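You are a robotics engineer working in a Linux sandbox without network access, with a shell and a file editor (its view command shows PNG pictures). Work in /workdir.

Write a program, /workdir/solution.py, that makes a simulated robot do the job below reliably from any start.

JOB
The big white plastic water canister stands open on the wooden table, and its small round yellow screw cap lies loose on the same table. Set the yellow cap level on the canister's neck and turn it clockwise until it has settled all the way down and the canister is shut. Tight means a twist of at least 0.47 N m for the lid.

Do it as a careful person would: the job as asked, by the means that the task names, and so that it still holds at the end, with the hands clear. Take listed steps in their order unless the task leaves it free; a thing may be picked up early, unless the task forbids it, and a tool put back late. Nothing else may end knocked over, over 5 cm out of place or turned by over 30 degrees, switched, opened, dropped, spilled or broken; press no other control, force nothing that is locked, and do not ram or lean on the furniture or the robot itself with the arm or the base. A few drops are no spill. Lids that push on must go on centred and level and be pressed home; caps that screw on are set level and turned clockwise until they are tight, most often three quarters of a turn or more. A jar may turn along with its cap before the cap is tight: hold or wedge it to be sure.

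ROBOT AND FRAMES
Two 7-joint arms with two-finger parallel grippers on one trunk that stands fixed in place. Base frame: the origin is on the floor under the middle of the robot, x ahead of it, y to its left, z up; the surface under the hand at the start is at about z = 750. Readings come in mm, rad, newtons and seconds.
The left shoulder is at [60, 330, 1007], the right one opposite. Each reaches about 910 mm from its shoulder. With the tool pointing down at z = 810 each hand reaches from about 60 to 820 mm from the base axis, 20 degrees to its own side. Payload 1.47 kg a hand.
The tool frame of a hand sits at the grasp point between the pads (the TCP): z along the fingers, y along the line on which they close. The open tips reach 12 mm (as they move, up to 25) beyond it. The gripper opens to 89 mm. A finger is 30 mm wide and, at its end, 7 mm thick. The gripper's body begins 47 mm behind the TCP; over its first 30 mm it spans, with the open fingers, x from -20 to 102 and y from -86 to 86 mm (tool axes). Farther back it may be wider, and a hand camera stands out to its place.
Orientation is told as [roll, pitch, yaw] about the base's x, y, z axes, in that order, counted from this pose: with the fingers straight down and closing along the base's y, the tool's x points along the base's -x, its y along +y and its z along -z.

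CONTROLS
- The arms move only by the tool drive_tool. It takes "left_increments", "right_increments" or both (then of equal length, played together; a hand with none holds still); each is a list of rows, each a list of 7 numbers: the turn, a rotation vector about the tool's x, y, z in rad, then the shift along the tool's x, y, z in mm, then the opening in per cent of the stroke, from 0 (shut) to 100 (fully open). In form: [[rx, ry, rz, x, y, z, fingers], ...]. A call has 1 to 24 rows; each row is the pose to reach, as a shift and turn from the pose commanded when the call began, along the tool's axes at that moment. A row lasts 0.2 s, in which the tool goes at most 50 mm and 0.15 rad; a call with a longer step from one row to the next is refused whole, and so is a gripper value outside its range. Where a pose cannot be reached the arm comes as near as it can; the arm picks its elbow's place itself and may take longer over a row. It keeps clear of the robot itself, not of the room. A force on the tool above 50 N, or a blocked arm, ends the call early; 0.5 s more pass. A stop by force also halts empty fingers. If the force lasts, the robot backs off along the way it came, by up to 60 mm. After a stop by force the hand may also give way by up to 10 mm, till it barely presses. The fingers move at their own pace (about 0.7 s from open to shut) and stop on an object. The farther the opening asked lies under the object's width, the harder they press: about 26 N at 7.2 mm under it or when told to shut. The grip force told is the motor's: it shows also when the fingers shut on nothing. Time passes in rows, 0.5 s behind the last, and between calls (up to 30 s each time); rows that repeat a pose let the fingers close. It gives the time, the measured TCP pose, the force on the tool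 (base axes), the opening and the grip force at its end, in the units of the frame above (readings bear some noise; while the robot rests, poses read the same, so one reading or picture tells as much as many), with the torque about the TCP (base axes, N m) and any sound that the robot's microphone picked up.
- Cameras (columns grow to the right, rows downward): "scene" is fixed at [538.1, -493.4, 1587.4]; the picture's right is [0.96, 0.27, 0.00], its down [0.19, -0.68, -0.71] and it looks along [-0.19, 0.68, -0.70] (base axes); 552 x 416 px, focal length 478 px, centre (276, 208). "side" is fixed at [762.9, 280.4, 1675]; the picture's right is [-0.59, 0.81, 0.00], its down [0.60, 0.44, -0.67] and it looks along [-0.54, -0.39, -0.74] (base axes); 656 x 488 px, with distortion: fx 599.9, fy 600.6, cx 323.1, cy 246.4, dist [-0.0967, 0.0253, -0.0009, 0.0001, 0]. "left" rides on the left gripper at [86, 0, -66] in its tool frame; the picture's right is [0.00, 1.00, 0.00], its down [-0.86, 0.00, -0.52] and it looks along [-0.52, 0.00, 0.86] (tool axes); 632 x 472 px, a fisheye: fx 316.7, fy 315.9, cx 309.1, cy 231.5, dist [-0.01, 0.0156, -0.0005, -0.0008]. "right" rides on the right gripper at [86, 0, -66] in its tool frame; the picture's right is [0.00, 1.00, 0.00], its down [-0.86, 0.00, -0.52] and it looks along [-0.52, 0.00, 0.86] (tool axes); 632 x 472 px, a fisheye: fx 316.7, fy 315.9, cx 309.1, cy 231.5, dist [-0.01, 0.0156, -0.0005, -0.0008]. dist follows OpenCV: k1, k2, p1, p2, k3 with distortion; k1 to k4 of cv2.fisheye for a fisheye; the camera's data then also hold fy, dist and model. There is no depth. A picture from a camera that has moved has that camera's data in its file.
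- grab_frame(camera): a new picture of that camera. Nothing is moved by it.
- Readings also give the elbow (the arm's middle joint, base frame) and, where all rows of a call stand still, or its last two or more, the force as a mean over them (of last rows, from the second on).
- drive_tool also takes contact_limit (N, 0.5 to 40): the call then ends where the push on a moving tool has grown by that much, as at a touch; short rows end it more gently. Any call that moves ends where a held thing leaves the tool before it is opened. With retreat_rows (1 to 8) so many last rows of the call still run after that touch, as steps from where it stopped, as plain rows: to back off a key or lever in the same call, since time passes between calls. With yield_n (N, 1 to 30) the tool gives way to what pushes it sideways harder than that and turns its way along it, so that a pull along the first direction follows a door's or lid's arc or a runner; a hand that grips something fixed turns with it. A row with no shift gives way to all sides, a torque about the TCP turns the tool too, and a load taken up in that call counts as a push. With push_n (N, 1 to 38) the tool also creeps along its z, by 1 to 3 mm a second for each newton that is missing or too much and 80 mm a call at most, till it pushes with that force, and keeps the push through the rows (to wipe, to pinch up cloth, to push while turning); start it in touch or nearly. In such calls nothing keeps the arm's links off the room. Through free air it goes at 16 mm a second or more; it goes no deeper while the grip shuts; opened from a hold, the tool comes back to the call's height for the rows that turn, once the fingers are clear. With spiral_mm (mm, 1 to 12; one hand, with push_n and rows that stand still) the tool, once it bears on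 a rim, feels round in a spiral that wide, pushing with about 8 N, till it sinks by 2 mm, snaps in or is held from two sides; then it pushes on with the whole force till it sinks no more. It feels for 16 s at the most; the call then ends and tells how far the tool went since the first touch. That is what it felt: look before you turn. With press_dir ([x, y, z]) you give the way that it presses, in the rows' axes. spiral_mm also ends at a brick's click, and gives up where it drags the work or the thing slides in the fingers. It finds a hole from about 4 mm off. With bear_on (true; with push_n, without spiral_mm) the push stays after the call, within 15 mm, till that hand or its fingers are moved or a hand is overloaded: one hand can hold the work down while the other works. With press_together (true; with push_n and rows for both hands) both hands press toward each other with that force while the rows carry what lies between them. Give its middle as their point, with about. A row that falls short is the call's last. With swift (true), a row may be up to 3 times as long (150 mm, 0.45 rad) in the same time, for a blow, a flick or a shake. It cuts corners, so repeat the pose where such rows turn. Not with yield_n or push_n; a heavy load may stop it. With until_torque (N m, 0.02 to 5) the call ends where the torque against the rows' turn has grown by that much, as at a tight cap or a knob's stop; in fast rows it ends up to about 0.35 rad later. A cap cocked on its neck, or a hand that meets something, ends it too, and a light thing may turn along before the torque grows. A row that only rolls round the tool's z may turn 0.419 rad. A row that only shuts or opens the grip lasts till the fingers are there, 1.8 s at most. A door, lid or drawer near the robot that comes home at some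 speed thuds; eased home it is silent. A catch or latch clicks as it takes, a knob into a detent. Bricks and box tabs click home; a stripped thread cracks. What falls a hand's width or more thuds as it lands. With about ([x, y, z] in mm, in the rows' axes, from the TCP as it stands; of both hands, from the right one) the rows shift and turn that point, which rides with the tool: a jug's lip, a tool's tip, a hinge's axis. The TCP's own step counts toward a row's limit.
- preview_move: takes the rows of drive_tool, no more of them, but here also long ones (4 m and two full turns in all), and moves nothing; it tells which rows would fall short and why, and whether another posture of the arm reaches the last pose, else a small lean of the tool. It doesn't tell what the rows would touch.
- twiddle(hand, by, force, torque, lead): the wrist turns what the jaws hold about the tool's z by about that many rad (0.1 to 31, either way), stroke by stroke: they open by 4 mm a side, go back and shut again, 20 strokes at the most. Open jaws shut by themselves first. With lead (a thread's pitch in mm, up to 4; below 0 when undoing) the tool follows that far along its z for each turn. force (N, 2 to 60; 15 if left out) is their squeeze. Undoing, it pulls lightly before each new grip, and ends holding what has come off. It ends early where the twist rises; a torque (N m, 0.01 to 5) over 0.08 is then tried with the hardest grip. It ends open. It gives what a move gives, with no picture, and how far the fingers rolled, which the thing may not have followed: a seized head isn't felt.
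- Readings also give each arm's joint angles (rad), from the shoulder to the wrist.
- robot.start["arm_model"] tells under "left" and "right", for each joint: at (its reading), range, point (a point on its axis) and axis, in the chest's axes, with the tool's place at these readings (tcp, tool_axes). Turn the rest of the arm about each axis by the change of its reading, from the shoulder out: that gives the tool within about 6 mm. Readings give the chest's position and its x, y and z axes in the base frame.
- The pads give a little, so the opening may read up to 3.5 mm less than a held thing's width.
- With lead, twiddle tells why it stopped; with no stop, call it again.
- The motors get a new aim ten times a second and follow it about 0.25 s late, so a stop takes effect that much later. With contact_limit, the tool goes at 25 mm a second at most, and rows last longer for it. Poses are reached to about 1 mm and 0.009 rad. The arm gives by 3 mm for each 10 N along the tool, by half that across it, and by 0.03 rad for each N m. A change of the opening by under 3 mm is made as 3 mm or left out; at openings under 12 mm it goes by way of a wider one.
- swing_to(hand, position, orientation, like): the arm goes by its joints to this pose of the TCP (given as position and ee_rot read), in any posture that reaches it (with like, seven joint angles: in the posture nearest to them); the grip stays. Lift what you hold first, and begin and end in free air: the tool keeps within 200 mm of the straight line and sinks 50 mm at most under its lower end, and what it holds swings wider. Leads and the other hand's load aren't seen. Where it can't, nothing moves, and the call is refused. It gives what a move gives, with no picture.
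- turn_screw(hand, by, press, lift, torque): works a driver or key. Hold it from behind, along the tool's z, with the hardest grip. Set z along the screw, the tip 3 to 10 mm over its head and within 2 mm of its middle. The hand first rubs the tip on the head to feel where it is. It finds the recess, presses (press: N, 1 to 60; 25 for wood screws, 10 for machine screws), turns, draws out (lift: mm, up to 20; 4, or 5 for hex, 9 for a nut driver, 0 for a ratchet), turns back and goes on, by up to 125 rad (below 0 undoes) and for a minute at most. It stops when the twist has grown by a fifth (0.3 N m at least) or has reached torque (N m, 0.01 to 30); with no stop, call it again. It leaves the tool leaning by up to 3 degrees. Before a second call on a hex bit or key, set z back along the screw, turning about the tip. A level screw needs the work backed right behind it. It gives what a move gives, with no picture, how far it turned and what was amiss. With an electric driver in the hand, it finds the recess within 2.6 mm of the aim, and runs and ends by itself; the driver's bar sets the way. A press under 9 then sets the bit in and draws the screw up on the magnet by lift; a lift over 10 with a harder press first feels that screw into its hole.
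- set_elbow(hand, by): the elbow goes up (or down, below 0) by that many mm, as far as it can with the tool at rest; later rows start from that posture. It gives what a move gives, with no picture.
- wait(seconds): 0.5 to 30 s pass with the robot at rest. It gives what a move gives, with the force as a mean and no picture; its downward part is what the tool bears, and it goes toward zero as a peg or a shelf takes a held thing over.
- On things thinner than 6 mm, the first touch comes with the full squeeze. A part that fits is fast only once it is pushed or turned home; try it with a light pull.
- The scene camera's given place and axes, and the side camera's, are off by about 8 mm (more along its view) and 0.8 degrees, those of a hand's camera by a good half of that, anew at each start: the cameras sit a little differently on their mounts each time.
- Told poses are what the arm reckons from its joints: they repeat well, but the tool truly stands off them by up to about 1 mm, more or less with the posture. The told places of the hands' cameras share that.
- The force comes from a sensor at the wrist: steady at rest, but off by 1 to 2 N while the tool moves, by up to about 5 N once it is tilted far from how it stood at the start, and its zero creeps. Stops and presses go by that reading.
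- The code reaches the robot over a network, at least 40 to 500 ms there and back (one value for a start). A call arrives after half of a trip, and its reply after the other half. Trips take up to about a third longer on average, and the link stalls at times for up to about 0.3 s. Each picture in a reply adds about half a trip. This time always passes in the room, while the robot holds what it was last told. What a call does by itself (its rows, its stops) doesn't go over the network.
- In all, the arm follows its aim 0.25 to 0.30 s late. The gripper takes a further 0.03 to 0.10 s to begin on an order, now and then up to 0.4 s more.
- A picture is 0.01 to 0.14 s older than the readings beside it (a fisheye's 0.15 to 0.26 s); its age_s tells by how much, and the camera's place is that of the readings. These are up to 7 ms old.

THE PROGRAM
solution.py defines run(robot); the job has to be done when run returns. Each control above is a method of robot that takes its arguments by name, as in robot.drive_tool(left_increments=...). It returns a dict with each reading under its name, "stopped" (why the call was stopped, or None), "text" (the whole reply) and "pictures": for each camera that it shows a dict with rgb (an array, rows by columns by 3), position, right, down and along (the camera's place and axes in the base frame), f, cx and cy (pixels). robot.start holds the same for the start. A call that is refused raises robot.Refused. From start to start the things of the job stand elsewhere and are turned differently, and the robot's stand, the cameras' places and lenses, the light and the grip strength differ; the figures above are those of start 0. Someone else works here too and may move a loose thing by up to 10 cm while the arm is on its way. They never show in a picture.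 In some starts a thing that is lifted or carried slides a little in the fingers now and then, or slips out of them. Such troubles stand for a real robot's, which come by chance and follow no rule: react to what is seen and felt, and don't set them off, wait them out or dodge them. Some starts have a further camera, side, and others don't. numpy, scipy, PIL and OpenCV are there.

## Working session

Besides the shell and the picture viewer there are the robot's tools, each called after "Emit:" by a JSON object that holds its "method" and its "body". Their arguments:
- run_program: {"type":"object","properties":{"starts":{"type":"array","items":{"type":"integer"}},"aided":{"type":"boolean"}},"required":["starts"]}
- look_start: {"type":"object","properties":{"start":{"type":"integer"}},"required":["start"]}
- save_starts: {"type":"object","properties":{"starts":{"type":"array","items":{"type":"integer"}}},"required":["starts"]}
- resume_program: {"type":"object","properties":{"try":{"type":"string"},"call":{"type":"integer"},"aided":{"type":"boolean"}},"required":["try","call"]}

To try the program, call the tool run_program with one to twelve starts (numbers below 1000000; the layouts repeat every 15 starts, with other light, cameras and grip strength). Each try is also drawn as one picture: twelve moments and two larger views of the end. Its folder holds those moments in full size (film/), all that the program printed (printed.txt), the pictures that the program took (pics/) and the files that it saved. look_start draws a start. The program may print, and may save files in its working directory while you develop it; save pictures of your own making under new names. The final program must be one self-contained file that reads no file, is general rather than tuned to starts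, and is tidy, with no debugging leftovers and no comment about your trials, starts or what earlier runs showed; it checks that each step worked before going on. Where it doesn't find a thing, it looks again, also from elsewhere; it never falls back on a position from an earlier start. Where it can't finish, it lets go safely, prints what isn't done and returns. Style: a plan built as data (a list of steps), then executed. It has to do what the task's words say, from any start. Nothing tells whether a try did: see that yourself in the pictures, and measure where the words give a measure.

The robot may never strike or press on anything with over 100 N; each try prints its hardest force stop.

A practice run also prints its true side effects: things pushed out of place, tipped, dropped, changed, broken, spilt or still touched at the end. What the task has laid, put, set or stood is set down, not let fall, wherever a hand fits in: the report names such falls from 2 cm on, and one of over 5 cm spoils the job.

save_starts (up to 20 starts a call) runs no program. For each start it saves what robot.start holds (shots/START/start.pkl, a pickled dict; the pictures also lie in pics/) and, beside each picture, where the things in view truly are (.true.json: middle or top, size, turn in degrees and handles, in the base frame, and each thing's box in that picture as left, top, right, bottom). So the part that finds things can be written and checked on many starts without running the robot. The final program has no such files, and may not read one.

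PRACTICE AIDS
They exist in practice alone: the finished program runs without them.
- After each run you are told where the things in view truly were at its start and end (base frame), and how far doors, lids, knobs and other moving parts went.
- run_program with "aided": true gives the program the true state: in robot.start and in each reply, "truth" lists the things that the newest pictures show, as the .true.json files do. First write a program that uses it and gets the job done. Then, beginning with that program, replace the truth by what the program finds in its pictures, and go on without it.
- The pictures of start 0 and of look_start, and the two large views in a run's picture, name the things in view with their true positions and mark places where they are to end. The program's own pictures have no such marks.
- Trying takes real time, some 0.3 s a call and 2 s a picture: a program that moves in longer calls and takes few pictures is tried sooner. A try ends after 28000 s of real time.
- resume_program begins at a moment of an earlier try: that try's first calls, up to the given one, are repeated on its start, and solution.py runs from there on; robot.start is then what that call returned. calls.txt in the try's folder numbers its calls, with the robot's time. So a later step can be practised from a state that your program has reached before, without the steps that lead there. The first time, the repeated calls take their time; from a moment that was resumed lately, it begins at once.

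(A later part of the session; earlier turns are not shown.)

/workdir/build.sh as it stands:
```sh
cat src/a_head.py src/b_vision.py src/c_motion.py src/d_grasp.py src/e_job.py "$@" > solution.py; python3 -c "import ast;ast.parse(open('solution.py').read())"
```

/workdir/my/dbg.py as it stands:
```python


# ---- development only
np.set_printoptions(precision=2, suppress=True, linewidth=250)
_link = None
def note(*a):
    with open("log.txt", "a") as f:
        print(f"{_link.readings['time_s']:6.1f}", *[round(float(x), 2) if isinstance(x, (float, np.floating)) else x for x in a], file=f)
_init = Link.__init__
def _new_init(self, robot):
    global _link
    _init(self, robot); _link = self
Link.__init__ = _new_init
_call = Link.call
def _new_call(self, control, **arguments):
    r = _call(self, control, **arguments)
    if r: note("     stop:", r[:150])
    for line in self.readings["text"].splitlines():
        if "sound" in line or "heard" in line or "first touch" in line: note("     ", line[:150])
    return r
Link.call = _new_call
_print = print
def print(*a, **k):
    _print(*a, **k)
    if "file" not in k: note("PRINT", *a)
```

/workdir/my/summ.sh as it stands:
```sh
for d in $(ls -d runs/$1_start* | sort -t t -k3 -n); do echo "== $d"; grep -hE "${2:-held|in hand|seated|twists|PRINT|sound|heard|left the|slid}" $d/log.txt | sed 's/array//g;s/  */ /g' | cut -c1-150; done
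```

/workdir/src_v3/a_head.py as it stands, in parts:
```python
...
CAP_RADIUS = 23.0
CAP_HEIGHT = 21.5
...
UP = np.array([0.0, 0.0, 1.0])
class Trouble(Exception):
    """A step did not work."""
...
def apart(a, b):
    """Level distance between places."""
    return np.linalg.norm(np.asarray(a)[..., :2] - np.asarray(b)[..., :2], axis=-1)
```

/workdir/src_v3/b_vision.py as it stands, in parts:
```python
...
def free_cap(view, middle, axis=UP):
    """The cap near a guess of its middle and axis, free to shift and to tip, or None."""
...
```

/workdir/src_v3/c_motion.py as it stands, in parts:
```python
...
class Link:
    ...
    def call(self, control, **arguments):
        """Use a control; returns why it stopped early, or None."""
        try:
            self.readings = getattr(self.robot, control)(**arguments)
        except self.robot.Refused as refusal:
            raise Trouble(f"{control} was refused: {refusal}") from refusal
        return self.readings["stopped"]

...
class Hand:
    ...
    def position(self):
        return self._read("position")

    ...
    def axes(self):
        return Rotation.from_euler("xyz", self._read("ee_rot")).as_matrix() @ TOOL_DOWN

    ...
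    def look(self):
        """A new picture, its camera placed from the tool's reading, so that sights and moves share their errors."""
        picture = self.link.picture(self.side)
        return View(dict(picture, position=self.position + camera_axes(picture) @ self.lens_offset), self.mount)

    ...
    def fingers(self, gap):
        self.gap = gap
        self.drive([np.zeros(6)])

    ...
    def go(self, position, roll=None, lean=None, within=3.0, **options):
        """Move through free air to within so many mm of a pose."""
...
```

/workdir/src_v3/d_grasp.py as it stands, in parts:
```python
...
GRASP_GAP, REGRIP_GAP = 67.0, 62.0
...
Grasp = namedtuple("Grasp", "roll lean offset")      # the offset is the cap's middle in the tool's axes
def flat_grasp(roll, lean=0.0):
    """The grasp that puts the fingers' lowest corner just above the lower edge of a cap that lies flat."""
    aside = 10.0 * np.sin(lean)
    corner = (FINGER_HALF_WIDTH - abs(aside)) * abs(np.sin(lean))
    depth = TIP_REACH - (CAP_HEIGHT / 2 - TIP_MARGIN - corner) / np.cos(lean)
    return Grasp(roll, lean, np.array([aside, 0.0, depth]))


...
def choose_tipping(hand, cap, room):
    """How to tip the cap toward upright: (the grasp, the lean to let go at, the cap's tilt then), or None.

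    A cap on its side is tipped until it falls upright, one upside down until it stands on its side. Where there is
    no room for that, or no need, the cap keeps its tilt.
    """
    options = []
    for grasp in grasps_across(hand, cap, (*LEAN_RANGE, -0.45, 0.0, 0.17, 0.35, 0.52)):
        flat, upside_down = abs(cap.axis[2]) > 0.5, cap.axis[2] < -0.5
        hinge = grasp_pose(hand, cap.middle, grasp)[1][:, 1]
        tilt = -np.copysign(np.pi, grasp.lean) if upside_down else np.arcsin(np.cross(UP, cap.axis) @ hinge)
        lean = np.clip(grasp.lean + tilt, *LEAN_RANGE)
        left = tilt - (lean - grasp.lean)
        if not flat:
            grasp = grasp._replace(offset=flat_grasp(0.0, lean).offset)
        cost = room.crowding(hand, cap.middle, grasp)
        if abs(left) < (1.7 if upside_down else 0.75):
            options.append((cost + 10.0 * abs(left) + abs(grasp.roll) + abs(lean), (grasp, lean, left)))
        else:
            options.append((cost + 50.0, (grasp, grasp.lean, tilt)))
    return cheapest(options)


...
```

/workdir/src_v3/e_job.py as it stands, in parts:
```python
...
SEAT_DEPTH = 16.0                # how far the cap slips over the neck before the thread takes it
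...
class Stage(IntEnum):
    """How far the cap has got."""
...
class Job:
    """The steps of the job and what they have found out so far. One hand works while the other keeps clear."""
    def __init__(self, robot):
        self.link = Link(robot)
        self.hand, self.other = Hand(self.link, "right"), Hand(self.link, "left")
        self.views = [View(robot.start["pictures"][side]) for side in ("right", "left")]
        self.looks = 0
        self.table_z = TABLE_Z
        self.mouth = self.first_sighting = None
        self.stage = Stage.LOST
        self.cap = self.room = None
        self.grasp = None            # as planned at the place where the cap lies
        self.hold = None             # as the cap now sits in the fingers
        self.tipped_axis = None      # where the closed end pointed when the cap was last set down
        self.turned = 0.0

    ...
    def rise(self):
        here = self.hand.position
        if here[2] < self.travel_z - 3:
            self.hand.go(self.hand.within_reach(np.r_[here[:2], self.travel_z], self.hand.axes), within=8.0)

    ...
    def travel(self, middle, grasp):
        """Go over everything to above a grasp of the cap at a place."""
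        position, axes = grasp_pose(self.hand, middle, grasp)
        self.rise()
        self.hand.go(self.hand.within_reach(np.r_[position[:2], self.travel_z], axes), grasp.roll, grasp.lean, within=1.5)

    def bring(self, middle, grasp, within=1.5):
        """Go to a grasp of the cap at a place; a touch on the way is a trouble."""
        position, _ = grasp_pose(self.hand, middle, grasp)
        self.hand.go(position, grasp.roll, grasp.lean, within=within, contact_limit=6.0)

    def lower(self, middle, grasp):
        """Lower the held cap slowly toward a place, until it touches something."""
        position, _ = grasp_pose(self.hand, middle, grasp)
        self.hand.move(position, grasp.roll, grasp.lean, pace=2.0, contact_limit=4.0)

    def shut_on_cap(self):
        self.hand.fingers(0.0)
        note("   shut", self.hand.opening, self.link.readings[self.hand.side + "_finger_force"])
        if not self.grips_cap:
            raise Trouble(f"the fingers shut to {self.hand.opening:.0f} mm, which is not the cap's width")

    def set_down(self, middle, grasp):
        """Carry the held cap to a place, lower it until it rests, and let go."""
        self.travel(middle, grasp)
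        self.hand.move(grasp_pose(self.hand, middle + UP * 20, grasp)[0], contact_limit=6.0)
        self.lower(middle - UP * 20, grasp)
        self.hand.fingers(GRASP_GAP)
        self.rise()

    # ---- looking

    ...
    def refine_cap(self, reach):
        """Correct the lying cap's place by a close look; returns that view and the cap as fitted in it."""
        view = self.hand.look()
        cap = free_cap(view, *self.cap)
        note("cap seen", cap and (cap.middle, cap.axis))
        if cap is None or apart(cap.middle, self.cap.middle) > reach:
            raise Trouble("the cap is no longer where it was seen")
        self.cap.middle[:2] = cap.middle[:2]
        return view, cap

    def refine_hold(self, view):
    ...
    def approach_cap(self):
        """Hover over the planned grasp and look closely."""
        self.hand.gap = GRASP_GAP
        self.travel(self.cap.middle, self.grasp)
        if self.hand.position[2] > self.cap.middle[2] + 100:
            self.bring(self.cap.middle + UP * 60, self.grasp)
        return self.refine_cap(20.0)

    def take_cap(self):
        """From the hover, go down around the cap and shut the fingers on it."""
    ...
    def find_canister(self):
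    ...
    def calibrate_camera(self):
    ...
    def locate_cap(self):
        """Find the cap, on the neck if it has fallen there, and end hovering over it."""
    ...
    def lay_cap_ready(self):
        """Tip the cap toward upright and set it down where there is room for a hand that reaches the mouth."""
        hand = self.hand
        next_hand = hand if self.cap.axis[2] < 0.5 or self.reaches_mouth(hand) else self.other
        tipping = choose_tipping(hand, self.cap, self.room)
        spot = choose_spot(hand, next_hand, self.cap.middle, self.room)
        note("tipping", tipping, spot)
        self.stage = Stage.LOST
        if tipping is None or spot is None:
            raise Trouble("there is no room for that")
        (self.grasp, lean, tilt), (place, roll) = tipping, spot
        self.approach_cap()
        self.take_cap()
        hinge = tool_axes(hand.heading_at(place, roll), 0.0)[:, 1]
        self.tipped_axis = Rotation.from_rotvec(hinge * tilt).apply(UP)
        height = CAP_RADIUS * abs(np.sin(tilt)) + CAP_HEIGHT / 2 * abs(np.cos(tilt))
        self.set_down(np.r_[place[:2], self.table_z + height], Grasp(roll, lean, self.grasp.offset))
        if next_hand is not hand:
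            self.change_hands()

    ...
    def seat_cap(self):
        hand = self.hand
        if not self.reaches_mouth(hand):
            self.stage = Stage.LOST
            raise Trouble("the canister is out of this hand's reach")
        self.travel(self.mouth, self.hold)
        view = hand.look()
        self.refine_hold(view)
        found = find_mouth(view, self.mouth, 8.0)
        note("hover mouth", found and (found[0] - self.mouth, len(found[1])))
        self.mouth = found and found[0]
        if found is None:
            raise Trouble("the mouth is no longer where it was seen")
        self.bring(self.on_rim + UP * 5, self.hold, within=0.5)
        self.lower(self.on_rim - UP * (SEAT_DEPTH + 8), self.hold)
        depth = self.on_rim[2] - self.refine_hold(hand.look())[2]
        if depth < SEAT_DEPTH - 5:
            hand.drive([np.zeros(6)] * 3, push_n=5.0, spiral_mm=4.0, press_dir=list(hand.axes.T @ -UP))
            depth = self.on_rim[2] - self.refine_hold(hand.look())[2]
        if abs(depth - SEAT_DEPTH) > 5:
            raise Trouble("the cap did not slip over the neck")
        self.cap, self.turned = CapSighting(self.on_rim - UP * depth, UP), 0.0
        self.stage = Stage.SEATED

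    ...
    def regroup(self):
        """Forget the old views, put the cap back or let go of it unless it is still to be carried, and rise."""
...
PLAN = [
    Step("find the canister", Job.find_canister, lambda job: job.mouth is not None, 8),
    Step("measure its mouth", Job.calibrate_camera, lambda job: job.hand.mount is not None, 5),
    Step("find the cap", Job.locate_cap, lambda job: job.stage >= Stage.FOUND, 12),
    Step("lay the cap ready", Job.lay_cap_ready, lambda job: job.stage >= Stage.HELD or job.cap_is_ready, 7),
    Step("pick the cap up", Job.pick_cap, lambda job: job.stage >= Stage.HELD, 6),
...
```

```bash
cd /workdir && python3 my/anom.py 034; for s in 126 128 125; do echo == $s; cut -c1-190 runs/032_start$s/log.txt | sed 's/array//g;s/np.float64//g;s/  */ /g' | grep -v "far view\|mouth\|fallen" | head -60; done
```

```text
131 hand(-0,11,0deg); tw 0.63/0.68x7
132 spiral[0.6, -0.9, -15.2] 4s; tw 0.61/0.68x5
133 hand(2,20,1deg); tw 0.64/0.69x5
134 51s Could not pick the cap up: row 11: the held thing left the tool; cap@502,-57; axis[-0.0, -0.0, -1.0]; tip[-1.65, 0.66, -0.87, -1.61, 440.4, -117.82, -1.6]; cap@466,-160; axis[-0.0, -0.0, -1.0]; tip[0.0, 0.66, -0.87, -1.61, 374.06, -190.07, -1.6]; cap@368,-186; axis[0.41, -0.91, 0.0]; tip[1.5, -0.87, 0.65, 0.0, 396.58, -215.69, -1.6]; cap@397,-216; tw 0.67/0.72x6
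135 tw 0.64/0.7x6
136 tw 0.67/0.74x6
137 tw 0.67/0.69x6
138 thud; 59s Could not pick the cap up: row 11: the held thing left the tool; cap@511,-106; tw 0.63/0.72x8
139 hand(-1,10,1deg); tw 0.64/0.78x7
140 hand(4,22,1deg); spiral[0.8, -0.4, -15.3] 4s; tw 0.62/0.63x5
141 tw 0.74/0.75x7
142 tw 0.7/0.76x6
== 126
 31.3 overhead [466.44 -72.62 760.45] (([460.85, -70.62, 760.45]), ([0., 0., 1.]))
 31.3 grasp ((1.6500000000000004), 0.0, ([ 0. , 0. , 16.45]))
 46.1 cap seen (([460.11, -69.82, 760.51]), ([-0. , -0.02, 1. ]))
 46.1 axis [-0. -0. -1.] [ 0. 0.02 -1. ]
 46.1 tipping (Grasp(roll=(0.4500000000000002), lean=-0.87, offset=([-7.64, 0. , 21.18])), (0.66), (1.611592653589793)) (([370.11, -69.82, 760.45])
 63.5 cap seen (([461.26, -69.07, 759.3 ]), ([ 0.07, 0. , -1. ]))
 67.7 cap seen (([460.58, -69.08, 758.22]), ([ 0.07, -0. , -1. ]))
 69.9 shut 47.2 27.6
 93.2 stop: stopped in row 12 (right hand): the force on the tool changed by as much as was asked; the commanded pose now lies on the row's line, as far along as 
 104.5 overhead [368.45 -71.8 760.45] (([370.29, -73.04, 772.7 ]), ([-0.64, 0.77, 0. ]))
 104.5 grasp ((1.5000000000000009), 0.0, ([ 0. , 0. , 16.45]))
 118.5 cap seen (([369.18, -72.15, 773.92]), ([-0.59, 0.81, -0.02]))
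 118.5 axis [-0.64 0.77 0. ] [-0.62 0.78 -0.04]
 118.5 tipping (Grasp(roll=(1.5000000000000009), lean=0.66, offset=([-7.43, 0. , 21.27])), (-0.8369752081635339), (0.0)) (([ 339.18, -162.15, 760.4
 134.7 cap seen (([368.74, -72.23, 774.27]), ([-0.59, 0.8 , 0.06]))
 138.8 cap seen (([368.82, -71.89, 772.38]), ([-0.57, 0.78, 0.27]))
 141.2 shut 48.1 27.2
 167.3 stop: stopped in row 10 (right hand): the force on the tool changed by as much as was asked; the commanded pose now lies on the row's line, as far along as 
 174.9 PRINT messed down
 205.2 overhead [ 345.26 -154.32 760.69] (([ 339.01, -161.99, 760.69]), ([0., 0., 1.]))
 205.2 grasp ((1.2000000000000002), 0.0, ([ 0. , 0. , 16.45]))
 219.4 cap seen (([ 339.32, -162.11, 762.98]), ([ 0.01, -0.03, 1. ]))
 219.4 axis [-0. -0. -1.] [-0.01 0.03 -1. ]
 219.4 tipping (Grasp(roll=(0.0), lean=0.66, offset=([ 6.13, 0. , 21.41])), (-0.87), (-1.611592653589793)) (([ 339.32, -162.11, 760.69]), -1.6)
 236.5 cap seen (([ 338.18, -161.83, 761.4 ]), ([ 0.01, 0.01, -1. ]))
 240.6 cap seen (([ 337.05, -162.72, 760.31]), ([-0., 0., -1.]))
 243.0 shut 47.5 28.0
 266.0 stop: stopped in row 13 (right hand): the force on the tool changed by as much as was asked; the commanded pose now lies on the row's line, as far along as 
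 277.4 overhead [ 334.22 -165.09 760.69] (([ 334.96, -163.35, 772.94]), ([-0.56, 0.83, 0. ]))
 277.4 grasp ((-1.5), 0.17, ([ 1.69, 0. , 18.63]))
 291.7 cap seen (([ 333.91, -161.34, 772.99]), ([-0.57, 0.82, -0.04]))
 291.7 axis [ 0.56 -0.83 -0. ] [ 0.49 -0.87 -0.04]
 291.7 tipping (Grasp(roll=(-1.5), lean=0.52, offset=([-7.64, 0. , 21.18])), (-0.87), (-0.1514874544094924)) (([ 363.91, -101.34, 760.69]), -1.6)
 307.1 cap seen (([ 334.79, -162.12, 774.09]), ([ 0.57, -0.82, 0.03]))
 311.2 cap seen None
 311.2 PRINT Could not lay the cap ready: the cap is no longer where it was seen.
 322.9 overhead [ 333.89 -165.83 760.69] (([ 334.76, -163.37, 772.94]), ([-0.53, 0.85, 0. ]))
 322.9 grasp ((-1.5), 0.17, ([ 1.69, 0. , 18.63]))
 337.1 cap seen (([ 334.06, -161.73, 773.25]), ([-0.57, 0.82, -0.03]))
 337.1 axis [ 0.53 -0.85 -0. ] [ 0.49 -0.87 -0.04]
 337.1 tipping (Grasp(roll=(-1.5), lean=0.52, offset=([-7.64, 0. , 21.18])), (-0.87), (-0.11785424757771601)) (([ 364.06, -101.73, 760.69]), -1.6)
 352.3 cap seen (([ 334.89, -162.47, 774.06]), ([ 0.58, -0.82, 0. ]))
 356.4 cap seen None
 356.4 PRINT Could not lay the cap ready: the cap is no longer where it was seen.
 368.3 overhead [ 333.62 -165.69 760.69] (([ 335.15, -163.59, 772.94]), ([ 0.53, -0.85, 0. ]))
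 368.3 grasp ((-1.5), 0.17, ([ 1.69, 0. , 18.63]))
 382.4 cap seen (([ 334.6 , -162.67, 773.25]), ([ 0.57, -0.82, 0.01]))
 382.4 axis [ 0.53 -0.85 0. ] [ 0.49 -0.87 -0.04]
 382.4 tipping (Grasp(roll=(-1.5), lean=0.35, offset=([-7.64, 0. , 21.18])), (-0.87), (-0.2912209082534163)) (([ 364.6 , -102.67, 760.69]), -1.6)
 397.4 cap seen (([ 334.64, -162.11, 773.51]), ([ 0.57, -0.82, 0.03]))
 401.5 cap seen (([ 335.06, -162.77, 773.01]), ([ 0.61, -0.79, -0.04]))
 403.9 shut 47.5 27.5
 409.6 stop: stopped in row 9 (right hand): the held thing left the tool; the commanded pose is now the measured one
 409.6 heard: thud
 409.6 PRINT Could not lay the cap ready: the right hand was stopped: stopped in row 9 (right hand): the held thing left the tool; the commanded pose is now the measured one.
 418.1 overhead [ 425.09 -290.69 760.69] (([ 422.11, -286.04, 772.94]), ([ 0.64, -0.77, 0. ]))
 418.1 grasp ((-1.0499999999999998), 0.0, ([ 0. , 0. , 16.45]))
 431.5 cap seen (([ 421.88, -285.06, 772.58]), ([ 0.63, -0.77, 0.01]))
 431.5 axis [-0.64 0.77 -0. ] [-0.63 0.77 -0.01]
 431.5 tipping (Grasp(roll=(2.1000000000000005), lean=0.35, offset=([-7.64, 0. , 21.18])), (-0.87), (-0.30541509980552917)) (([ 361.88, -135.06, 76
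== 128
 32.8 overhead [ 565.25 -168.69 761.43] (([ 561.22, -169.53, 761.43]), ([0., 0., 1.]))
 32.8 grasp ((1.2000000000000002), 0.0, ([ 0. , 0. , 16.45]))
 47.1 cap seen (([ 560.14, -169.99, 761.22]), ([-0.02, -0.03, 1. ]))
 47.1 axis [-0. -0. -1.] [ 0.02 0.03 -1. ]
 47.1 tipping (Grasp(roll=(0.7500000000000004), lean=-0.87, offset=([-7.64, 0. , 21.18])), (0.66), (1.611592653589793)) (([ 440.14, -139.99, 761.4
 63.8 cap seen (([ 559.46, -169.3 , 758.97]), ([-0.09, -0.01, -1. ]))
 68.0 cap seen (([ 559.5, -169.4, 757.9]), ([-0.05, 0. , -1. ]))
 70.5 shut 47.1 28.1
 72.1 stop: stopped in row 4 (right hand): the held thing left the tool; the commanded pose is now the measured one
 72.1 PRINT Could not lay the cap ready: the right hand was stopped: stopped in row 4 (right hand): the held thing left the tool; the commanded pose is now the measured one.
 82.4 overhead [ 554.55 -184.2 761.43] (([ 553.73, -185.15, 761.43]), ([0., 0., 1.]))
 82.4 grasp ((1.2000000000000002), 0.0, ([ 0. , 0. , 16.45]))
 98.1 cap seen (([ 552.56, -185.01, 761.09]), ([-0.01, -0.03, 1. ]))
 98.1 axis [-0. -0. -1.] [ 0.01 0.03 -1. ]
 98.1 tipping (Grasp(roll=(-2.1), lean=0.66, offset=([ 6.13, 0. , 21.41])), (-0.87), (-1.611592653589793)) (([ 432.56, -215.01, 761.43]), -1.6)
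 119.8 cap seen (([ 552.58, -183.75, 760.97]), ([-0., 0., -1.]))
 123.9 cap seen (([ 553.15, -181.58, 760.3 ]), ([ 0.01, -0.01, -1. ]))
 127.6 shut 47.5 27.9
 129.2 stop: stopped in row 5 (right hand): the held thing left the tool; the commanded pose is now the measured one
 129.2 PRINT Could not lay the cap ready: the right hand was stopped: stopped in row 5 (right hand): the held thing left the tool; the commanded pose is now the measured one.
 141.7 overhead [ 552.71 -193.06 761.43] (([ 551.47, -193.75, 761.43]), ([0., 0., 1.]))
 141.7 grasp ((1.2000000000000002), 0.0, ([ 0. , 0. , 16.45]))
 155.8 cap seen (([ 550.27, -193.33, 761.17]), ([-0.02, -0.01, 1. ]))
 155.8 axis [-0. -0. -1.] [ 0.02 0.01 -1. ]
 155.8 tipping (Grasp(roll=(-2.1), lean=0.66, offset=([ 6.13, 0. , 21.41])), (-0.87), (-1.611592653589793)) (([ 430.27, -223.33, 761.43]), -1.6)
 177.6 cap seen (([ 550.24, -192.17, 760.8 ]), ([-0.01, 0. , -1. ]))
 181.8 cap seen (([ 550.94, -190.24, 760.58]), ([ 0.01, -0. , -1. ]))
 185.7 shut 47.5 27.6
 198.5 stop: stopped in row 5 (right hand): the held thing left the tool; the commanded pose is now the measured one
 198.5 heard: thud
 219.8 stop: stopped in row 18 (right hand): the force on the tool changed by as much as was asked; the commanded pose now lies on the row's line, as far along as 
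 231.7 overhead [ 450.59 -116.65 761.43] (([ 449.11, -116.46, 761.43]), ([0., 0., 1.]))
 231.7 grasp ((1.6500000000000004), 0.0, ([ 0. , 0. , 16.45]))
 246.4 cap seen (([ 447.91, -117.51, 763.19]), ([ 0.03, -0.06, 1. ]))
 246.4 axis [0. 0. 1.] [ 0.03 -0.06 1. ]
 250.5 cap seen (([ 447.98, -117.64, 761.64]), ([ 0.02, -0.04, 1. ]))
 253.0 shut 46.7 27.6
 259.9 in hand [-0.73 -0.09 16.06] 1.4 46.7
 259.9 depth [ -0.26 0.34 -25.21]
 267.1 stop: stopped in row 6 (right hand): the force on the tool changed by as much as was asked; the commanded pose now lies on the row's line, as far along as t
 267.1 in hand [-0.85 -0.07 16.21] 1.07 46.7
 267.1 depth [-0.1 0.5 -0.06]
 285.1 the right tool went since the first touch: [0.2, -1.2, 0.0]
 285.1 in hand [-0.82 -0.05 16.14] 1.03 46.7
 285.1 depth [-0.3 1.51 -0.33]
 285.1 PRINT Could not set the cap on the neck: the cap did not slip over the neck.
 289.9 in hand [-0.82 -0.09 16.13] 1.56 46.7
 289.9 depth [ 0.4 -0.06 -25.24]
 294.5 stop: stopped in row 6 (right hand): the force on the tool changed by as much as was asked; the commanded pose now lies on the row's line, as far along as t
 294.5 in hand [-0.83 -0.07 16.15] 1.26 46.7
 294.5 depth [-0.75 -0.21 -0.22]
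 312.4 the right tool went since the first touch: [0.1, -0.9, 0.0]
 312.4 in hand [-0.83 -0.06 16.05] 0.95 46.7
 312.4 depth [-0.66 0.78 -0.32]
 312.4 PRINT Could not set the cap on the neck: the cap did not slip over the neck.
 317.2 in hand [-0.77 -0.07 16.08] 1.56 46.7
 317.2 depth [ -0.06 0.13 -25.19]
 321.7 stop: stopped in row 6 (right hand): the force on the tool changed by as much as was asked; the commanded pose now lies on the row's line, as far along as t
 321.7 in hand [-0.76 -0.06 16.09] 1.31 46.7
 321.7 depth [ 0.24 0.05 -0.28]
== 125
 27.7 overhead [456.58 28.48 760.14] (([460.27, 29.28, 760.14]), ([0., 0., 1.]))
 27.7 grasp ((-1.9500000000000002), 0.35, ([ 3.43, 0. , 20.21]))
 42.5 cap seen (([458.83, 30.47, 761.23]), ([-0.01, 0.01, 1. ]))
 42.5 axis [-0. -0. -1.] [ 0.01 -0.01 -1. ]
 42.5 tipping (Grasp(roll=(0.30000000000000027), lean=-0.87, offset=([-7.64, 0. , 21.18])), (0.66), (1.611592653589793)) (([368.83, -29.53, 760.14]
 60.9 cap seen (([458.56, 31.11, 759.61]), ([ 0.01, -0.01, -1. ]))
 64.7 cap seen (([458.47, 31.11, 758.26]), ([-0.06, -0.01, -1. ]))
 66.9 shut 47.1 27.9
 82.8 stop: stopped in row 7 (right hand): the force on the tool changed by as much as was asked; the commanded pose now lies on the row's line, as far along as t
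 84.0 stop: stopped in row 3 (right hand): the force on the tool changed by as much as was asked; the commanded pose now lies on the row's line, as far along as t
 85.0 heard: thud
 91.0 PRINT messed side
 117.2 overhead [340.32 -6.17 759.68] (([342.87, 2.28, 759.68]), ([0., 0., 1.]))
 117.2 grasp ((1.2000000000000002), 0.0, ([ 0. , 0. , 16.45]))
 130.9 cap seen (([342.93, 2.81, 759.63]), ([ 0.02, -0.03, 1. ]))
 130.9 axis [0. 0. 1.] [ 0.02 -0.03 1. ]
 134.7 cap seen (([343.14, 2.51, 758.57]), ([-0.01, -0.01, 1. ]))
 136.7 shut 46.7 27.3
 142.9 in hand [-0.81 -0.16 18.06] -0.84 46.7
 142.9 depth [ -0.59 -0.76 -23.26]
 148.6 stop: stopped in row 13 (right hand): the force on the tool changed by as much as was asked; the commanded pose now lies on the row's line, as far along as 
 148.6 in hand [-1.01 -0.52 18.31] -0.21 46.7
 148.6 depth [-1.16 0.5 17.49]
 151.3 on neck (([ 1.18, 0.4 , -0.03]), ([-0.01, -0.03, 1. ]), (17.515440144831814))
 154.6 shut 46.7 27.8
 160.1 stroke 2.4 [-0.02 -0.08 16.41] 0.02
 164.9 stop: stopped in row 22 (right hand): the torque grew by the amount asked; the commanded pose is now the measured one
 164.9 stroke 4.37 [-0.02 -0.28 16.41] -0.34
 167.8 on neck (([-0.27, -0.21, 1.3 ]), ([-0.02, -0. , 1. ]), (19.18223261188973))
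 173.8 shut 47.1 28.5
 180.2 twists [0. 0.35 0.41 0.5 0.55 0.61 0.7 ]
 183.9 on neck (([ 0.09, -0.55, 2.75]), ([0., 0., 1.]), (17.73231377254035))
 189.2 PRINT The cap is on the canister and tight.
```

```bash
cd /workdir && for s in 134 138; do echo == $s; cut -c1-230 runs/034_start$s/log.txt | sed 's/array//g;s/np.float64//g;s/  */ /g' | grep -v "far view\|mouth\|fallen" | head -48; done
```

```text
== 134
 29.1 overhead [ 501.78 -124.31 761.15] (([ 511.71, -119.89, 761.15]), ([0., 0., 1.]))
 29.1 grasp ((1.2000000000000002), 0.0, ([ 0. , 0. , 16.45]))
 42.7 cap seen (([ 510.05, -119.73, 761.15]), ([-0.02, -0.05, 1. ]))
 42.7 axis [0. 0. 1.] [-0.02 -0.05 1. ]
 46.4 cap seen (([ 509.94, -120.72, 760.21]), ([-0.01, -0.02, 1. ]))
 48.2 shut 47.3 27.9
 50.9 stop: stopped in row 11 (right hand): the held thing left the tool; the commanded pose is now the measured one
 50.9 PRINT Could not pick the cap up: the right hand was stopped: stopped in row 11 (right hand): the held thing left the tool; the commanded pose is now the measured one.
 57.4 overhead [504.39 -56. 761.15] (([502.08, -57.15, 761.15]), ([0., 0., 1.]))
 57.4 grasp ((-2.1), 0.0, ([ 0. , 0. , 16.45]))
 72.4 cap seen (([500.4 , -57.82, 764.29]), ([-0. , 0.02, 1. ]))
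 72.4 axis [-0. -0. -1.] [ 0. -0.02 -1. ]
 72.4 tipping (Grasp(roll=(-1.65), lean=0.66, offset=([ 6.13, 0. , 21.41])), (-0.87), (-1.611592653589793)) (([ 440.4 , -117.82, 761.15]), -1.6)
 88.1 cap seen (([500.45, -58.03, 762.85]), ([-0.01, -0.01, -1. ]))
 91.9 cap seen (([499.5 , -56.57, 761.31]), ([ 0., 0., -1.]))
 93.9 shut 47.6 27.7
 110.4 stop: stopped in row 9 (right hand): the held thing left the tool; the commanded pose is now the measured one
 117.8 stop: stopped in row 7 (right hand): the force on the tool changed by as much as was asked; the commanded pose now lies on the row's line, as far along as t
 128.0 overhead [ 466.84 -160.12 761.15] (([ 465.68, -159.6 , 761.15]), ([0., 0., 1.]))
 128.0 grasp ((1.2000000000000002), 0.0, ([ 0. , 0. , 16.45]))
 141.6 cap seen (([ 464.06, -160.07, 763.84]), ([0. , 0.02, 1. ]))
 141.6 axis [-0. -0. -1.] [-0. -0.02 -1. ]
 141.6 tipping (Grasp(roll=(0.0), lean=0.66, offset=([ 6.13, 0. , 21.41])), (-0.87), (-1.611592653589793)) (([ 374.06, -190.07, 761.15]), -1.6)
 158.1 cap seen (([ 464.01, -160.28, 762.82]), ([ 0.02, 0. , -1. ]))
 161.8 cap seen (([ 463.09, -160.46, 761.39]), ([ 0.02, -0. , -1. ]))
 163.7 shut 47.3 27.0
 185.9 stop: stopped in row 12 (right hand): the force on the tool changed by as much as was asked; the commanded pose now lies on the row's line, as far along as 
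 196.1 overhead [ 368.17 -187.19 761.15] (([ 368.44, -185.51, 773.4 ]), ([ 0.41, -0.91, 0. ]))
 196.1 grasp ((1.5000000000000009), 0.0, ([ 0. , 0. , 16.45]))
 209.6 cap seen (([ 366.58, -185.69, 774.82]), ([ 0.43, -0.9 , 0. ]))
 209.6 axis [ 0.41 -0.91 0. ] [ 0.38 -0.92 -0.04]
 209.6 tipping (Grasp(roll=(1.5000000000000009), lean=-0.87, offset=([ 6.06, 0. , 21.4 ])), (0.6510662629045306), (0.0)) (([ 396.58, -215.69, 761.15]), -1.6)
 225.1 cap seen (([ 366.51, -185.49, 771.88]), ([ 0.43, -0.9 , -0.03]))
 228.7 cap seen (([ 366.44, -185.94, 772.81]), ([ 0.43, -0.9 , -0.05]))
 230.7 shut 48.9 27.6
 256.0 stop: stopped in row 12 (right hand): the force on the tool changed by as much as was asked; the commanded pose now lies on the row's line, as far along as 
 266.5 overhead [ 397.2 -215.33 761.15] (([ 396.64, -216.43, 761.15]), ([0., 0., 1.]))
 266.5 grasp ((1.2000000000000002), 0.0, ([ 0. , 0. , 16.45]))
 280.0 cap seen (([ 395.21, -216.35, 761.56]), ([-0.01, -0.05, 1. ]))
 280.0 axis [0. 0. 1.] [-0.01 -0.05 1. ]
 283.8 cap seen (([ 395.05, -217.02, 760.55]), ([ 0. , -0.04, 1. ]))
 285.7 shut 47.6 28.1
 293.4 in hand [-0.61 -0.06 15.79] 1.86 47.6
 293.4 depth [ -0.75 0.07 -26.15]
 298.6 stop: stopped in row 12 (right hand): the force on the tool changed by as much as was asked; the commanded pose now lies on the row's line, as far along as 
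 298.6 in hand [-0.83 -0.03 15.97] 0.71 47.6
 298.6 depth [-0.61 0.16 16.62]
 301.1 on neck (([ 0.42, -0.31, 0.1 ]), ([0.01, 0. , 1. ]), (16.528604191004774))
== 138
 33.7 overhead [ 514.23 -119.24 757.51] (([ 509.7 , -123.81, 757.51]), ([0., 0., 1.]))
 33.7 grasp ((1.0500000000000003), 0.0, ([ 0. , 0. , 16.45]))
 48.3 cap seen (([ 508.83, -119.91, 757.79]), ([-0.03, -0.01, 1. ]))
 48.3 axis [0. 0. 1.] [-0.03 -0.01 1. ]
 53.0 cap seen (([ 507.99, -119.81, 756.18]), ([-0.01, -0. , 1. ]))
 55.9 shut 47.3 27.8
 58.9 stop: stopped in row 11 (right hand): the held thing left the tool; the commanded pose is now the measured one
 58.9 heard: thud
 58.9 PRINT Could not pick the cap up: the right hand was stopped: stopped in row 11 (right hand): the held thing left the tool; the commanded pose is now the measured one.
 67.4 overhead [ 512.36 -107.59 757.51] (([ 511.16, -105.73, 757.51]), ([0., 0., 1.]))
 67.4 grasp ((0.7500000000000004), 0.0, ([ 0. , 0. , 16.45]))
 81.7 cap seen (([ 509.64, -102.13, 757.59]), ([-0.04, -0.02, 1. ]))
 81.7 axis [0. 0. 1.] [-0.04 -0.02 1. ]
 86.3 cap seen (([ 508.85, -101.59, 756.72]), ([-0.01, -0. , 1. ]))
 89.1 shut 47.6 27.7
 96.9 in hand [-0.04 -0.74 17.22] 1.06 47.3
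 96.9 depth [ -0.03 0.45 -24.37]
 104.9 stop: stopped in row 13 (right hand): the force on the tool changed by as much as was asked; the commanded pose now lies on the row's line, as far along as 
 104.9 in hand [ 0.01 -0.71 17.2 ] 1.13 47.3
 104.9 depth [ 0.54 0.74 16.21]
 108.6 on neck (([-0.58, -0.24, 0.01]), ([ 0.01, -0. , 1. ]), (16.19525849410695))
 113.2 shut 47.3 27.8
 119.0 stroke 2.4 [-1.34 -0.64 16.89] 0.04
 124.2 stop: stopped in row 22 (right hand): the torque grew by the amount asked; the commanded pose is now the measured one
 124.2 stroke 4.37 [-0.94 0.46 16.89] -0.3
 127.7 on neck (([-0.52, 0.3 , 0.07]), ([0.02, 0.03, 1. ]), (19.034817763205638))
 133.9 shut 47.3 27.4
 144.9 twists [0. 0.3 0.41 0.46 0.51 0.51 0.55 0.63 0.72]
 149.6 on neck (([-0.38, 0.73, 0.99]), ([0.02, 0. , 1. ]), (18.11193858886429))
 155.4 PRINT The cap is on the canister and tight.
```

View /workdir/runs/034_start134/film.png

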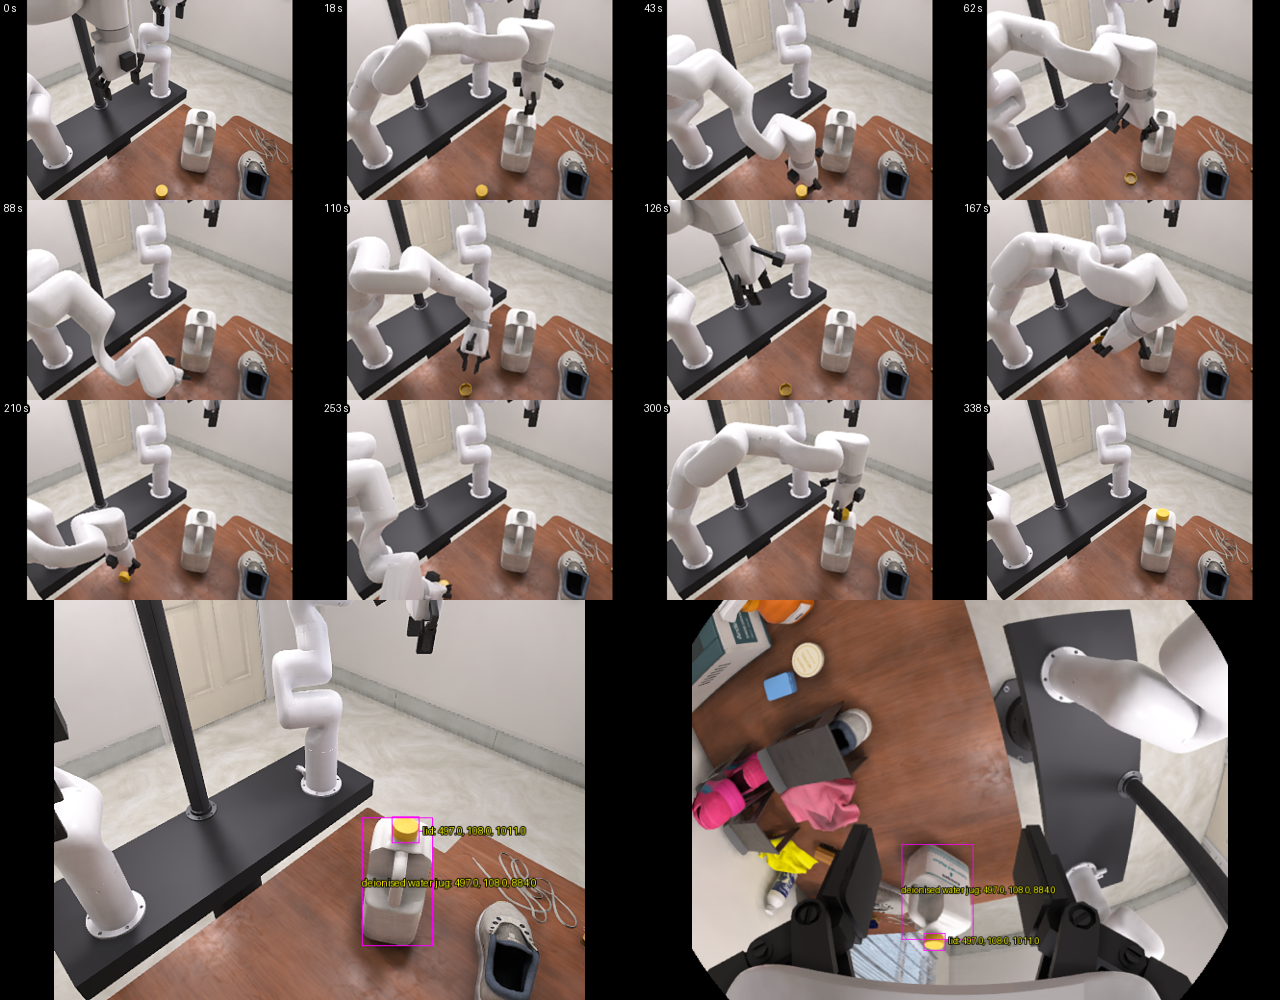

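```bash
cd /workdir && grep -h " mouth \[" runs/0{23,24,25,26,29,30,34}_start*/log.txt | grep -v hover | sed 's/\[/ /g;s/\]/ /g' | awk '{print $5-255.7}' | sort -n | tr '\n' ' '; echo; cat > my/p11.py <<'EOF'


def run(robot):
    job = Job(robot)
    job.find_canister(); job.calibrate_camera(); job.locate_cap()
    hand = job.hand
    def log(tag):
        cap = free_cap(hand.look(), hand.position + hand.axes @ job.grasp.offset, job.cap.axis)
        note("  ", tag, cap and (hand.axes.T @ (cap.middle - hand.position), cap.axis), hand.opening, hand.position[2])
    for roll, lean in ((0.75, -0.87), (-2.1, 0.66), (0.75, -0.87), (-2.1, 0.66)):
        job.grasp = flat_grasp(roll, lean)
        note("variant", tuple(job.grasp))
        try:
            job.approach_cap(); job.take_cap(); log("shut")
            p = hand.position
            hand.go(p + UP * 8); log("8")
            hand.go(p + UP * 40); log("40")
            job.rise(); log("top")
            job.link.call("wait", seconds=8); log("waited")
            job.set_down(job.cap.middle, job.grasp)
        except Trouble as t:
            note("TROUBLE", str(t)[:90]); job.stage = Stage.LOST; job.regroup(); job.locate_cap()
EOF
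sh build.sh my/dbg.py my/p11.py
```

```text
746.76 747.91 748.35 748.58 748.69 748.89 748.94 748.98 749 749.06 749.12 749.18 749.24 749.31 749.33 749.38 749.4 749.42 749.42 749.49 749.49 749.6 749.63 749.68 749.69 749.71 749.71 749.72 749.81 749.82 749.89 749.91 749.91 749.95 750 750.07 750.09 750.16 750.17 750.19 750.21 750.34 750.38 750.4 750.42 750.42 750.43 750.44 750.45 750.48 750.57 750.58 750.6 750.61 750.61 750.63 750.66 750.7 750.74 750.74 750.8 750.84 750.89 750.95 750.95 751.03 751.21 751.35 751.45 751.49 751.62 752.26 752.87 
```

Emit:
{"method": "run_program", "body": {"starts": [128,136]}}

```text
start 128: the program ran to its end; ended at 291 s after 107 calls; force stops 0; side effects: none; picture: runs/035_start128/film.png
truly, at the start (base frame, mm): deionised water jug middle [548.0, 56.0, 884.0], turned -94.0 degrees
truly, at the end (base frame, mm): deionised water jug middle [548.0, 56.0, 884.0], turned -94.0 degrees; lid middle [518.0, -222.0, 761.0], turned 19.0 degrees; shoe stacker middle [691.0, -395.0, 824.0], turned -92.0 degrees; laced sneaker middle [682.0, -393.0, 805.0], turned 6.0 degrees; microfibre cloth middle [770.0, -247.0, 762.0], its own corners [[702.0, -301.0, 757.0], [782.0, -185.0, 768.0], [886.0, -224.0, 752.0], [746.0, -159.0, 768.0]], 44% lying open

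start 136: the program ran to its end; ended at 300 s after 104 calls; force stops 0; side effects: none; picture: runs/035_start136/film.png
truly, at the start (base frame, mm): deionised water jug middle [498.0, 49.0, 884.0], turned -94.0 degrees
truly, at the end (base frame, mm): deionised water jug middle [498.0, 49.0, 884.0], turned -94.0 degrees; lid middle [458.0, -122.0, 761.0], turned -88.0 degrees; shoe stacker middle [591.0, -345.0, 824.0], turned -92.0 degrees; laced sneaker middle [582.0, -343.0, 805.0], turned 6.0 degrees; microfibre cloth middle [670.0, -197.0, 762.0], its own corners [[602.0, -251.0, 757.0], [682.0, -135.0, 768.0], [786.0, -174.0, 752.0], [646.0, -109.0, 768.0]], 44% lying open; horsehair brush middle [748.0, -20.0, 771.0], turned -44.0 degrees
```

```bash
cd /workdir && for s in 128 136; do echo == $s; cut -c1-170 runs/035_start$s/log.txt | sed 's/array//g;s/np.float64//g;s/  */ /g' | grep -v "far view\|mouth\|fallen\|cap seen\|force on the tool\|shut 4" | head -48; done
```

```text
== 128
 32.2 overhead [ 565.11 -168.7 761.67] (([ 561.23, -170.35, 761.67]), ([0., 0., 1.]))
 32.2 grasp ((1.2000000000000002), 0.0, ([ 0. , 0. , 16.45]))
 46.2 axis [0. 0. 1.] [-0.03 -0.02 1. ]
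 46.2 variant (0.75, -0.87, ([-7.64, 0. , 21.18]))
 69.3 shut (([-8.39, 0.36, 22.55]), ([-0.15, 0.02, 0.99])) 47.1 780.9
 71.1 8 (([-8.42, 0.39, 22.6 ]), ([-0.15, 0.02, 0.99])) 47.1 788.8
 73.1 40 (([-8.49, 0.37, 22.65]), ([-0.15, 0.03, 0.99])) 47.1 820.8
 76.6 top (([-8.54, 0.68, 23.11]), ([-0.19, 0.01, 0.98])) 47.1 1071.2
 85.8 waited (([-8.65, -1.29, 22.53]), ([ 0.18, -0.09, 0.98])) 47.1 1071.0
 107.3 variant (-2.1, 0.66, ([ 6.13, 0. , 21.41]))
 132.8 shut (([ 7.46, -0.22, 21.55]), ([0.01, 0.05, 1. ])) 47.5 783.1
 134.6 8 (([ 7.47, -0.16, 21.27]), ([0. , 0.02, 1. ])) 47.5 790.6
 136.7 40 (([ 7.47, -0.04, 21.08]), ([0. , 0.01, 1. ])) 47.5 823.3
 140.1 top (([ 7.28, -0.24, 21.46]), ([0. , 0.01, 1. ])) 47.5 1070.7
 149.2 waited (([ 7.31, -0.23, 21.42]), ([0. , 0.01, 1. ])) 47.5 1070.4
 170.8 variant (0.75, -0.87, ([-7.64, 0. , 21.18]))
 195.0 shut (([-8.49, 0.51, 22.53]), ([-0.17, 0.04, 0.99])) 46.7 780.9
 196.9 8 (([-8.51, 0.54, 22.57]), ([-0.17, 0.04, 0.98])) 46.7 789.2
 199.0 40 (([-8.58, 0.53, 22.73]), ([-0.17, 0.03, 0.98])) 46.7 820.1
 202.0 stop: stopped in row 10 (right hand): the held thing left the tool; the commanded pose is now the measured one
 202.0 heard: thud
 202.0 TROUBLE the right hand was stopped: stopped in row 10 (right hand): the held thing left the tool; 
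 209.5 overhead [ 520.86 -222.64 761.67] (([ 518.47, -222.94, 761.67]), ([0., 0., 1.]))
 209.5 grasp ((1.2000000000000002), 0.0, ([ 0. , 0. , 16.45]))
 223.8 axis [-0. -0. -1.] [-0. 0.06 -1. ]
 223.8 variant (-2.1, 0.66, ([ 6.13, 0. , 21.41]))
 252.9 shut (([ 3.7 , 0.65, 23.79]), ([ 0. , -0.01, -1. ])) 47.5 783.0
 254.8 8 (([ 4.68, 0.06, 22.76]), ([-0.01, 0. , -1. ])) 46.7 791.5
 256.8 40 (([ 4.57, -0. , 23.02]), ([-0.01, -0. , -1. ])) 46.7 822.3
 260.3 top (([ 4.7 , -0.07, 22.85]), ([-0., 0., -1.])) 46.7 1070.8
 269.4 waited (([ 4.66, 0.02, 22.84]), ([ 0., 0., -1.])) 46.7 1070.7
== 136
 30.9 overhead [ 466.08 -122.44 759.88] (([ 461.08, -121. , 759.88]), ([0., 0., 1.]))
 30.9 grasp ((1.6500000000000004), 0.0, ([ 0. , 0. , 16.45]))
 45.8 axis [0. 0. 1.] [-0. -0.04 1. ]
 45.8 variant (0.75, -0.87, ([-7.64, 0. , 21.18]))
 69.3 shut (([-7.28, -1.24, 21.29]), ([ 0.16, -0.08, 0.98])) 47.2 779.4
 71.3 8 (([-7.45, -1.09, 21.5 ]), ([ 0.13, -0.07, 0.99])) 47.2 787.3
 73.5 40 (([-7.34, -1.2 , 21.56]), ([ 0.16, -0.09, 0.98])) 47.2 819.2
 77.0 top (([-9.67, -1.13, 20.06]), ([ 0.14, -0.05, 0.99])) 46.8 1069.7
 86.4 waited (([-9.73, -1.12, 20.05]), ([ 0.14, -0.04, 0.99])) 46.8 1069.5
 108.0 variant (-2.1, 0.66, ([ 6.13, 0. , 21.41]))
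 133.7 shut (([ 7.51, -0.01, 20.81]), ([0.01, 0.03, 1. ])) 47.5 781.4
 135.7 8 (([ 7.08, -0.11, 21.24]), ([ 0., -0., 1.])) 47.5 788.8
 137.9 40 (([ 7.56, -0.19, 20.84]), ([0.01, 0.01, 1. ])) 47.5 822.0
 141.6 top (([ 7.02, -0.22, 21.88]), ([-0.02, 0.02, 1. ])) 47.5 1069.0
 150.8 waited (([ 7.12, -0.22, 21.53]), ([-0.01, 0.01, 1. ])) 47.5 1068.9
 172.2 variant (0.75, -0.87, ([-7.64, 0. , 21.18]))
 198.2 shut (([-7.47, -1.11, 21.39]), ([ 0.15, -0.07, 0.99])) 47.2 779.3
 200.2 8 (([-7.55, -1.09, 21.51]), ([ 0.14, -0.07, 0.99])) 47.2 787.4
 202.3 40 (([-7.56, -1.14, 21.61]), ([ 0.15, -0.07, 0.99])) 47.2 818.9
 205.9 top (([-7.97, -0.99, 22.34]), ([ 0.14, -0.09, 0.99])) 47.2 1069.8
 215.3 waited (([-7.64, -1.12, 22. ]), ([ 0.15, -0.09, 0.98])) 47.2 1069.6
 237.1 variant (-2.1, 0.66, ([ 6.13, 0. , 21.41]))
 261.1 shut (([ 6.49, -0.03, 20.35]), ([0.02, 0.02, 1. ])) 47.2 780.5
 263.1 8 (([ 5.6 , 0.02, 21.37]), ([ 0.01, -0. , 1. ])) 47.2 788.2
 265.3 40 (([ 5.82, -0.03, 21.12]), ([ 0.01, -0. , 1. ])) 47.2 820.3
 268.8 top (([ 5.31, -0.05, 21.81]), ([0.01, 0.01, 1. ])) 47.2 1069.8
 278.1 waited (([ 5.4 , -0.04, 21.73]), ([0.01, 0.01, 1. ])) 47.2 1069.6
```

```bash
cd /workdir && python3 - <<'EOF'
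import re
p='src/d_grasp.py'; s=open(p).read()
s=s.replace("""            grasp = grasp._replace(offset=flat_grasp(0.0, lean).offset)
""","""            grasp = grasp._replace(offset=flat_grasp(0.0).offset)
""")
open(p,'w').write(s)
p='src/e_job.py'; s=open(p).read()
s=s.replace("""        self.lower(middle - UP * 20, grasp)
        self.hand.fingers(GRASP_GAP)
        self.rise()
""","""        self.lower(middle - UP * 20, grasp)
        self.check_grip()
        self.hand.fingers(GRASP_GAP)
        self.rise()
""")
s=s.replace("""    def set_down(self, middle, grasp):""","""    def check_grip(self):
        if not self.grips_cap:
            raise Trouble("the cap has left the fingers")

    def set_down(self, middle, grasp):""")
s=s.replace("""        if not self.grips_cap:
            raise Trouble("the cap has left the fingers")
        cap = free_cap(view, hand.position""","""        self.check_grip()
        cap = free_cap(view, hand.position""")
s=s.replace('''        """Correct the lying cap's place by a close look; returns that view and the cap as fitted in it."""
        view = self.hand.look()
        cap = free_cap(view, *self.cap)
        note("cap seen", cap and (cap.middle, cap.axis))
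        if cap is None or apart(cap.middle, self.cap.middle) > reach:
            raise Trouble("the cap is no longer where it was seen")
        self.cap.middle[:2] = cap.middle[:2]
        return view, cap
''','''        """Correct the lying cap's place by a close look; returns that view and the cap as fitted in it, or None."""
        view = self.hand.look()
        cap = free_cap(view, *self.cap)
        note("cap seen", cap and (cap.middle, cap.axis))
        if cap is None:
            return None
        if apart(cap.middle, self.cap.middle) > reach:
            raise Trouble("the cap has moved")
        self.cap.middle[:2] = cap.middle[:2]
        return view, cap
''')
s=s.replace("""        return self.refine_cap(20.0)
""","""        sighting = self.refine_cap(20.0)
        if sighting is None:
            raise Trouble("the cap is no longer where it was seen")
        return sighting
""")
s=s.replace("""        if abs(depth - SEAT_DEPTH) > 5:
            raise""","""        if abs(depth - SEAT_DEPTH) > 5:
            self.stage = Stage.LOST
            raise""")
s=s.replace("""        self.tipped_axis = Rotation.from_rotvec(hinge * tilt).apply(UP)
        height = CAP_RADIUS * abs(np.sin(tilt)) + CAP_HEIGHT / 2 * abs(np.cos(tilt))
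        self.set_down(np.r_[place[:2], self.table_z + height], Grasp(roll, lean, self.grasp.offset))
""","""        height = CAP_RADIUS * abs(np.sin(tilt)) + CAP_HEIGHT / 2 * abs(np.cos(tilt))
        self.set_down(np.r_[place[:2], self.table_z + height], Grasp(roll, lean, self.grasp.offset))
        self.tipped_axis = Rotation.from_rotvec(hinge * tilt).apply(UP)
""")
s=s.replace("""        self.stage = Stage.LOST
        self.bring(self.cap.middle, self.grasp)
""","""        self.stage, self.tipped_axis = Stage.LOST, None
        self.bring(self.cap.middle, self.grasp)
""")
open(p,'w').write(s)
EOF
cat > my/p12.py <<'EOF'


# dev: let the cap fall once on the way to the neck
SHARES = (0.0, 0.3, 0.55, 0.7, 0.8, 0.9, 1.0)
_real_seat = PLAN[5].action
_dropped = []
def _seat(job):
    if not _dropped:
        _dropped.append(1)
        share = SHARES[int(abs(job.link.robot.start["left_position"][0] * 10 + job.link.robot.start["right_position"][2] * 10)) % len(SHARES)]
        note("PRINT dropping at", share)
        job.travel(job.cap.middle + share * (job.mouth - job.cap.middle), job.hold)
        job.hand.fingers(60.0)
        raise Trouble("dropped")
    _real_seat(job)
PLAN[5] = PLAN[5]._replace(action=_seat)
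EOF
sh build.sh my/dbg.py my/p12.py
```

```text
(no output)
```

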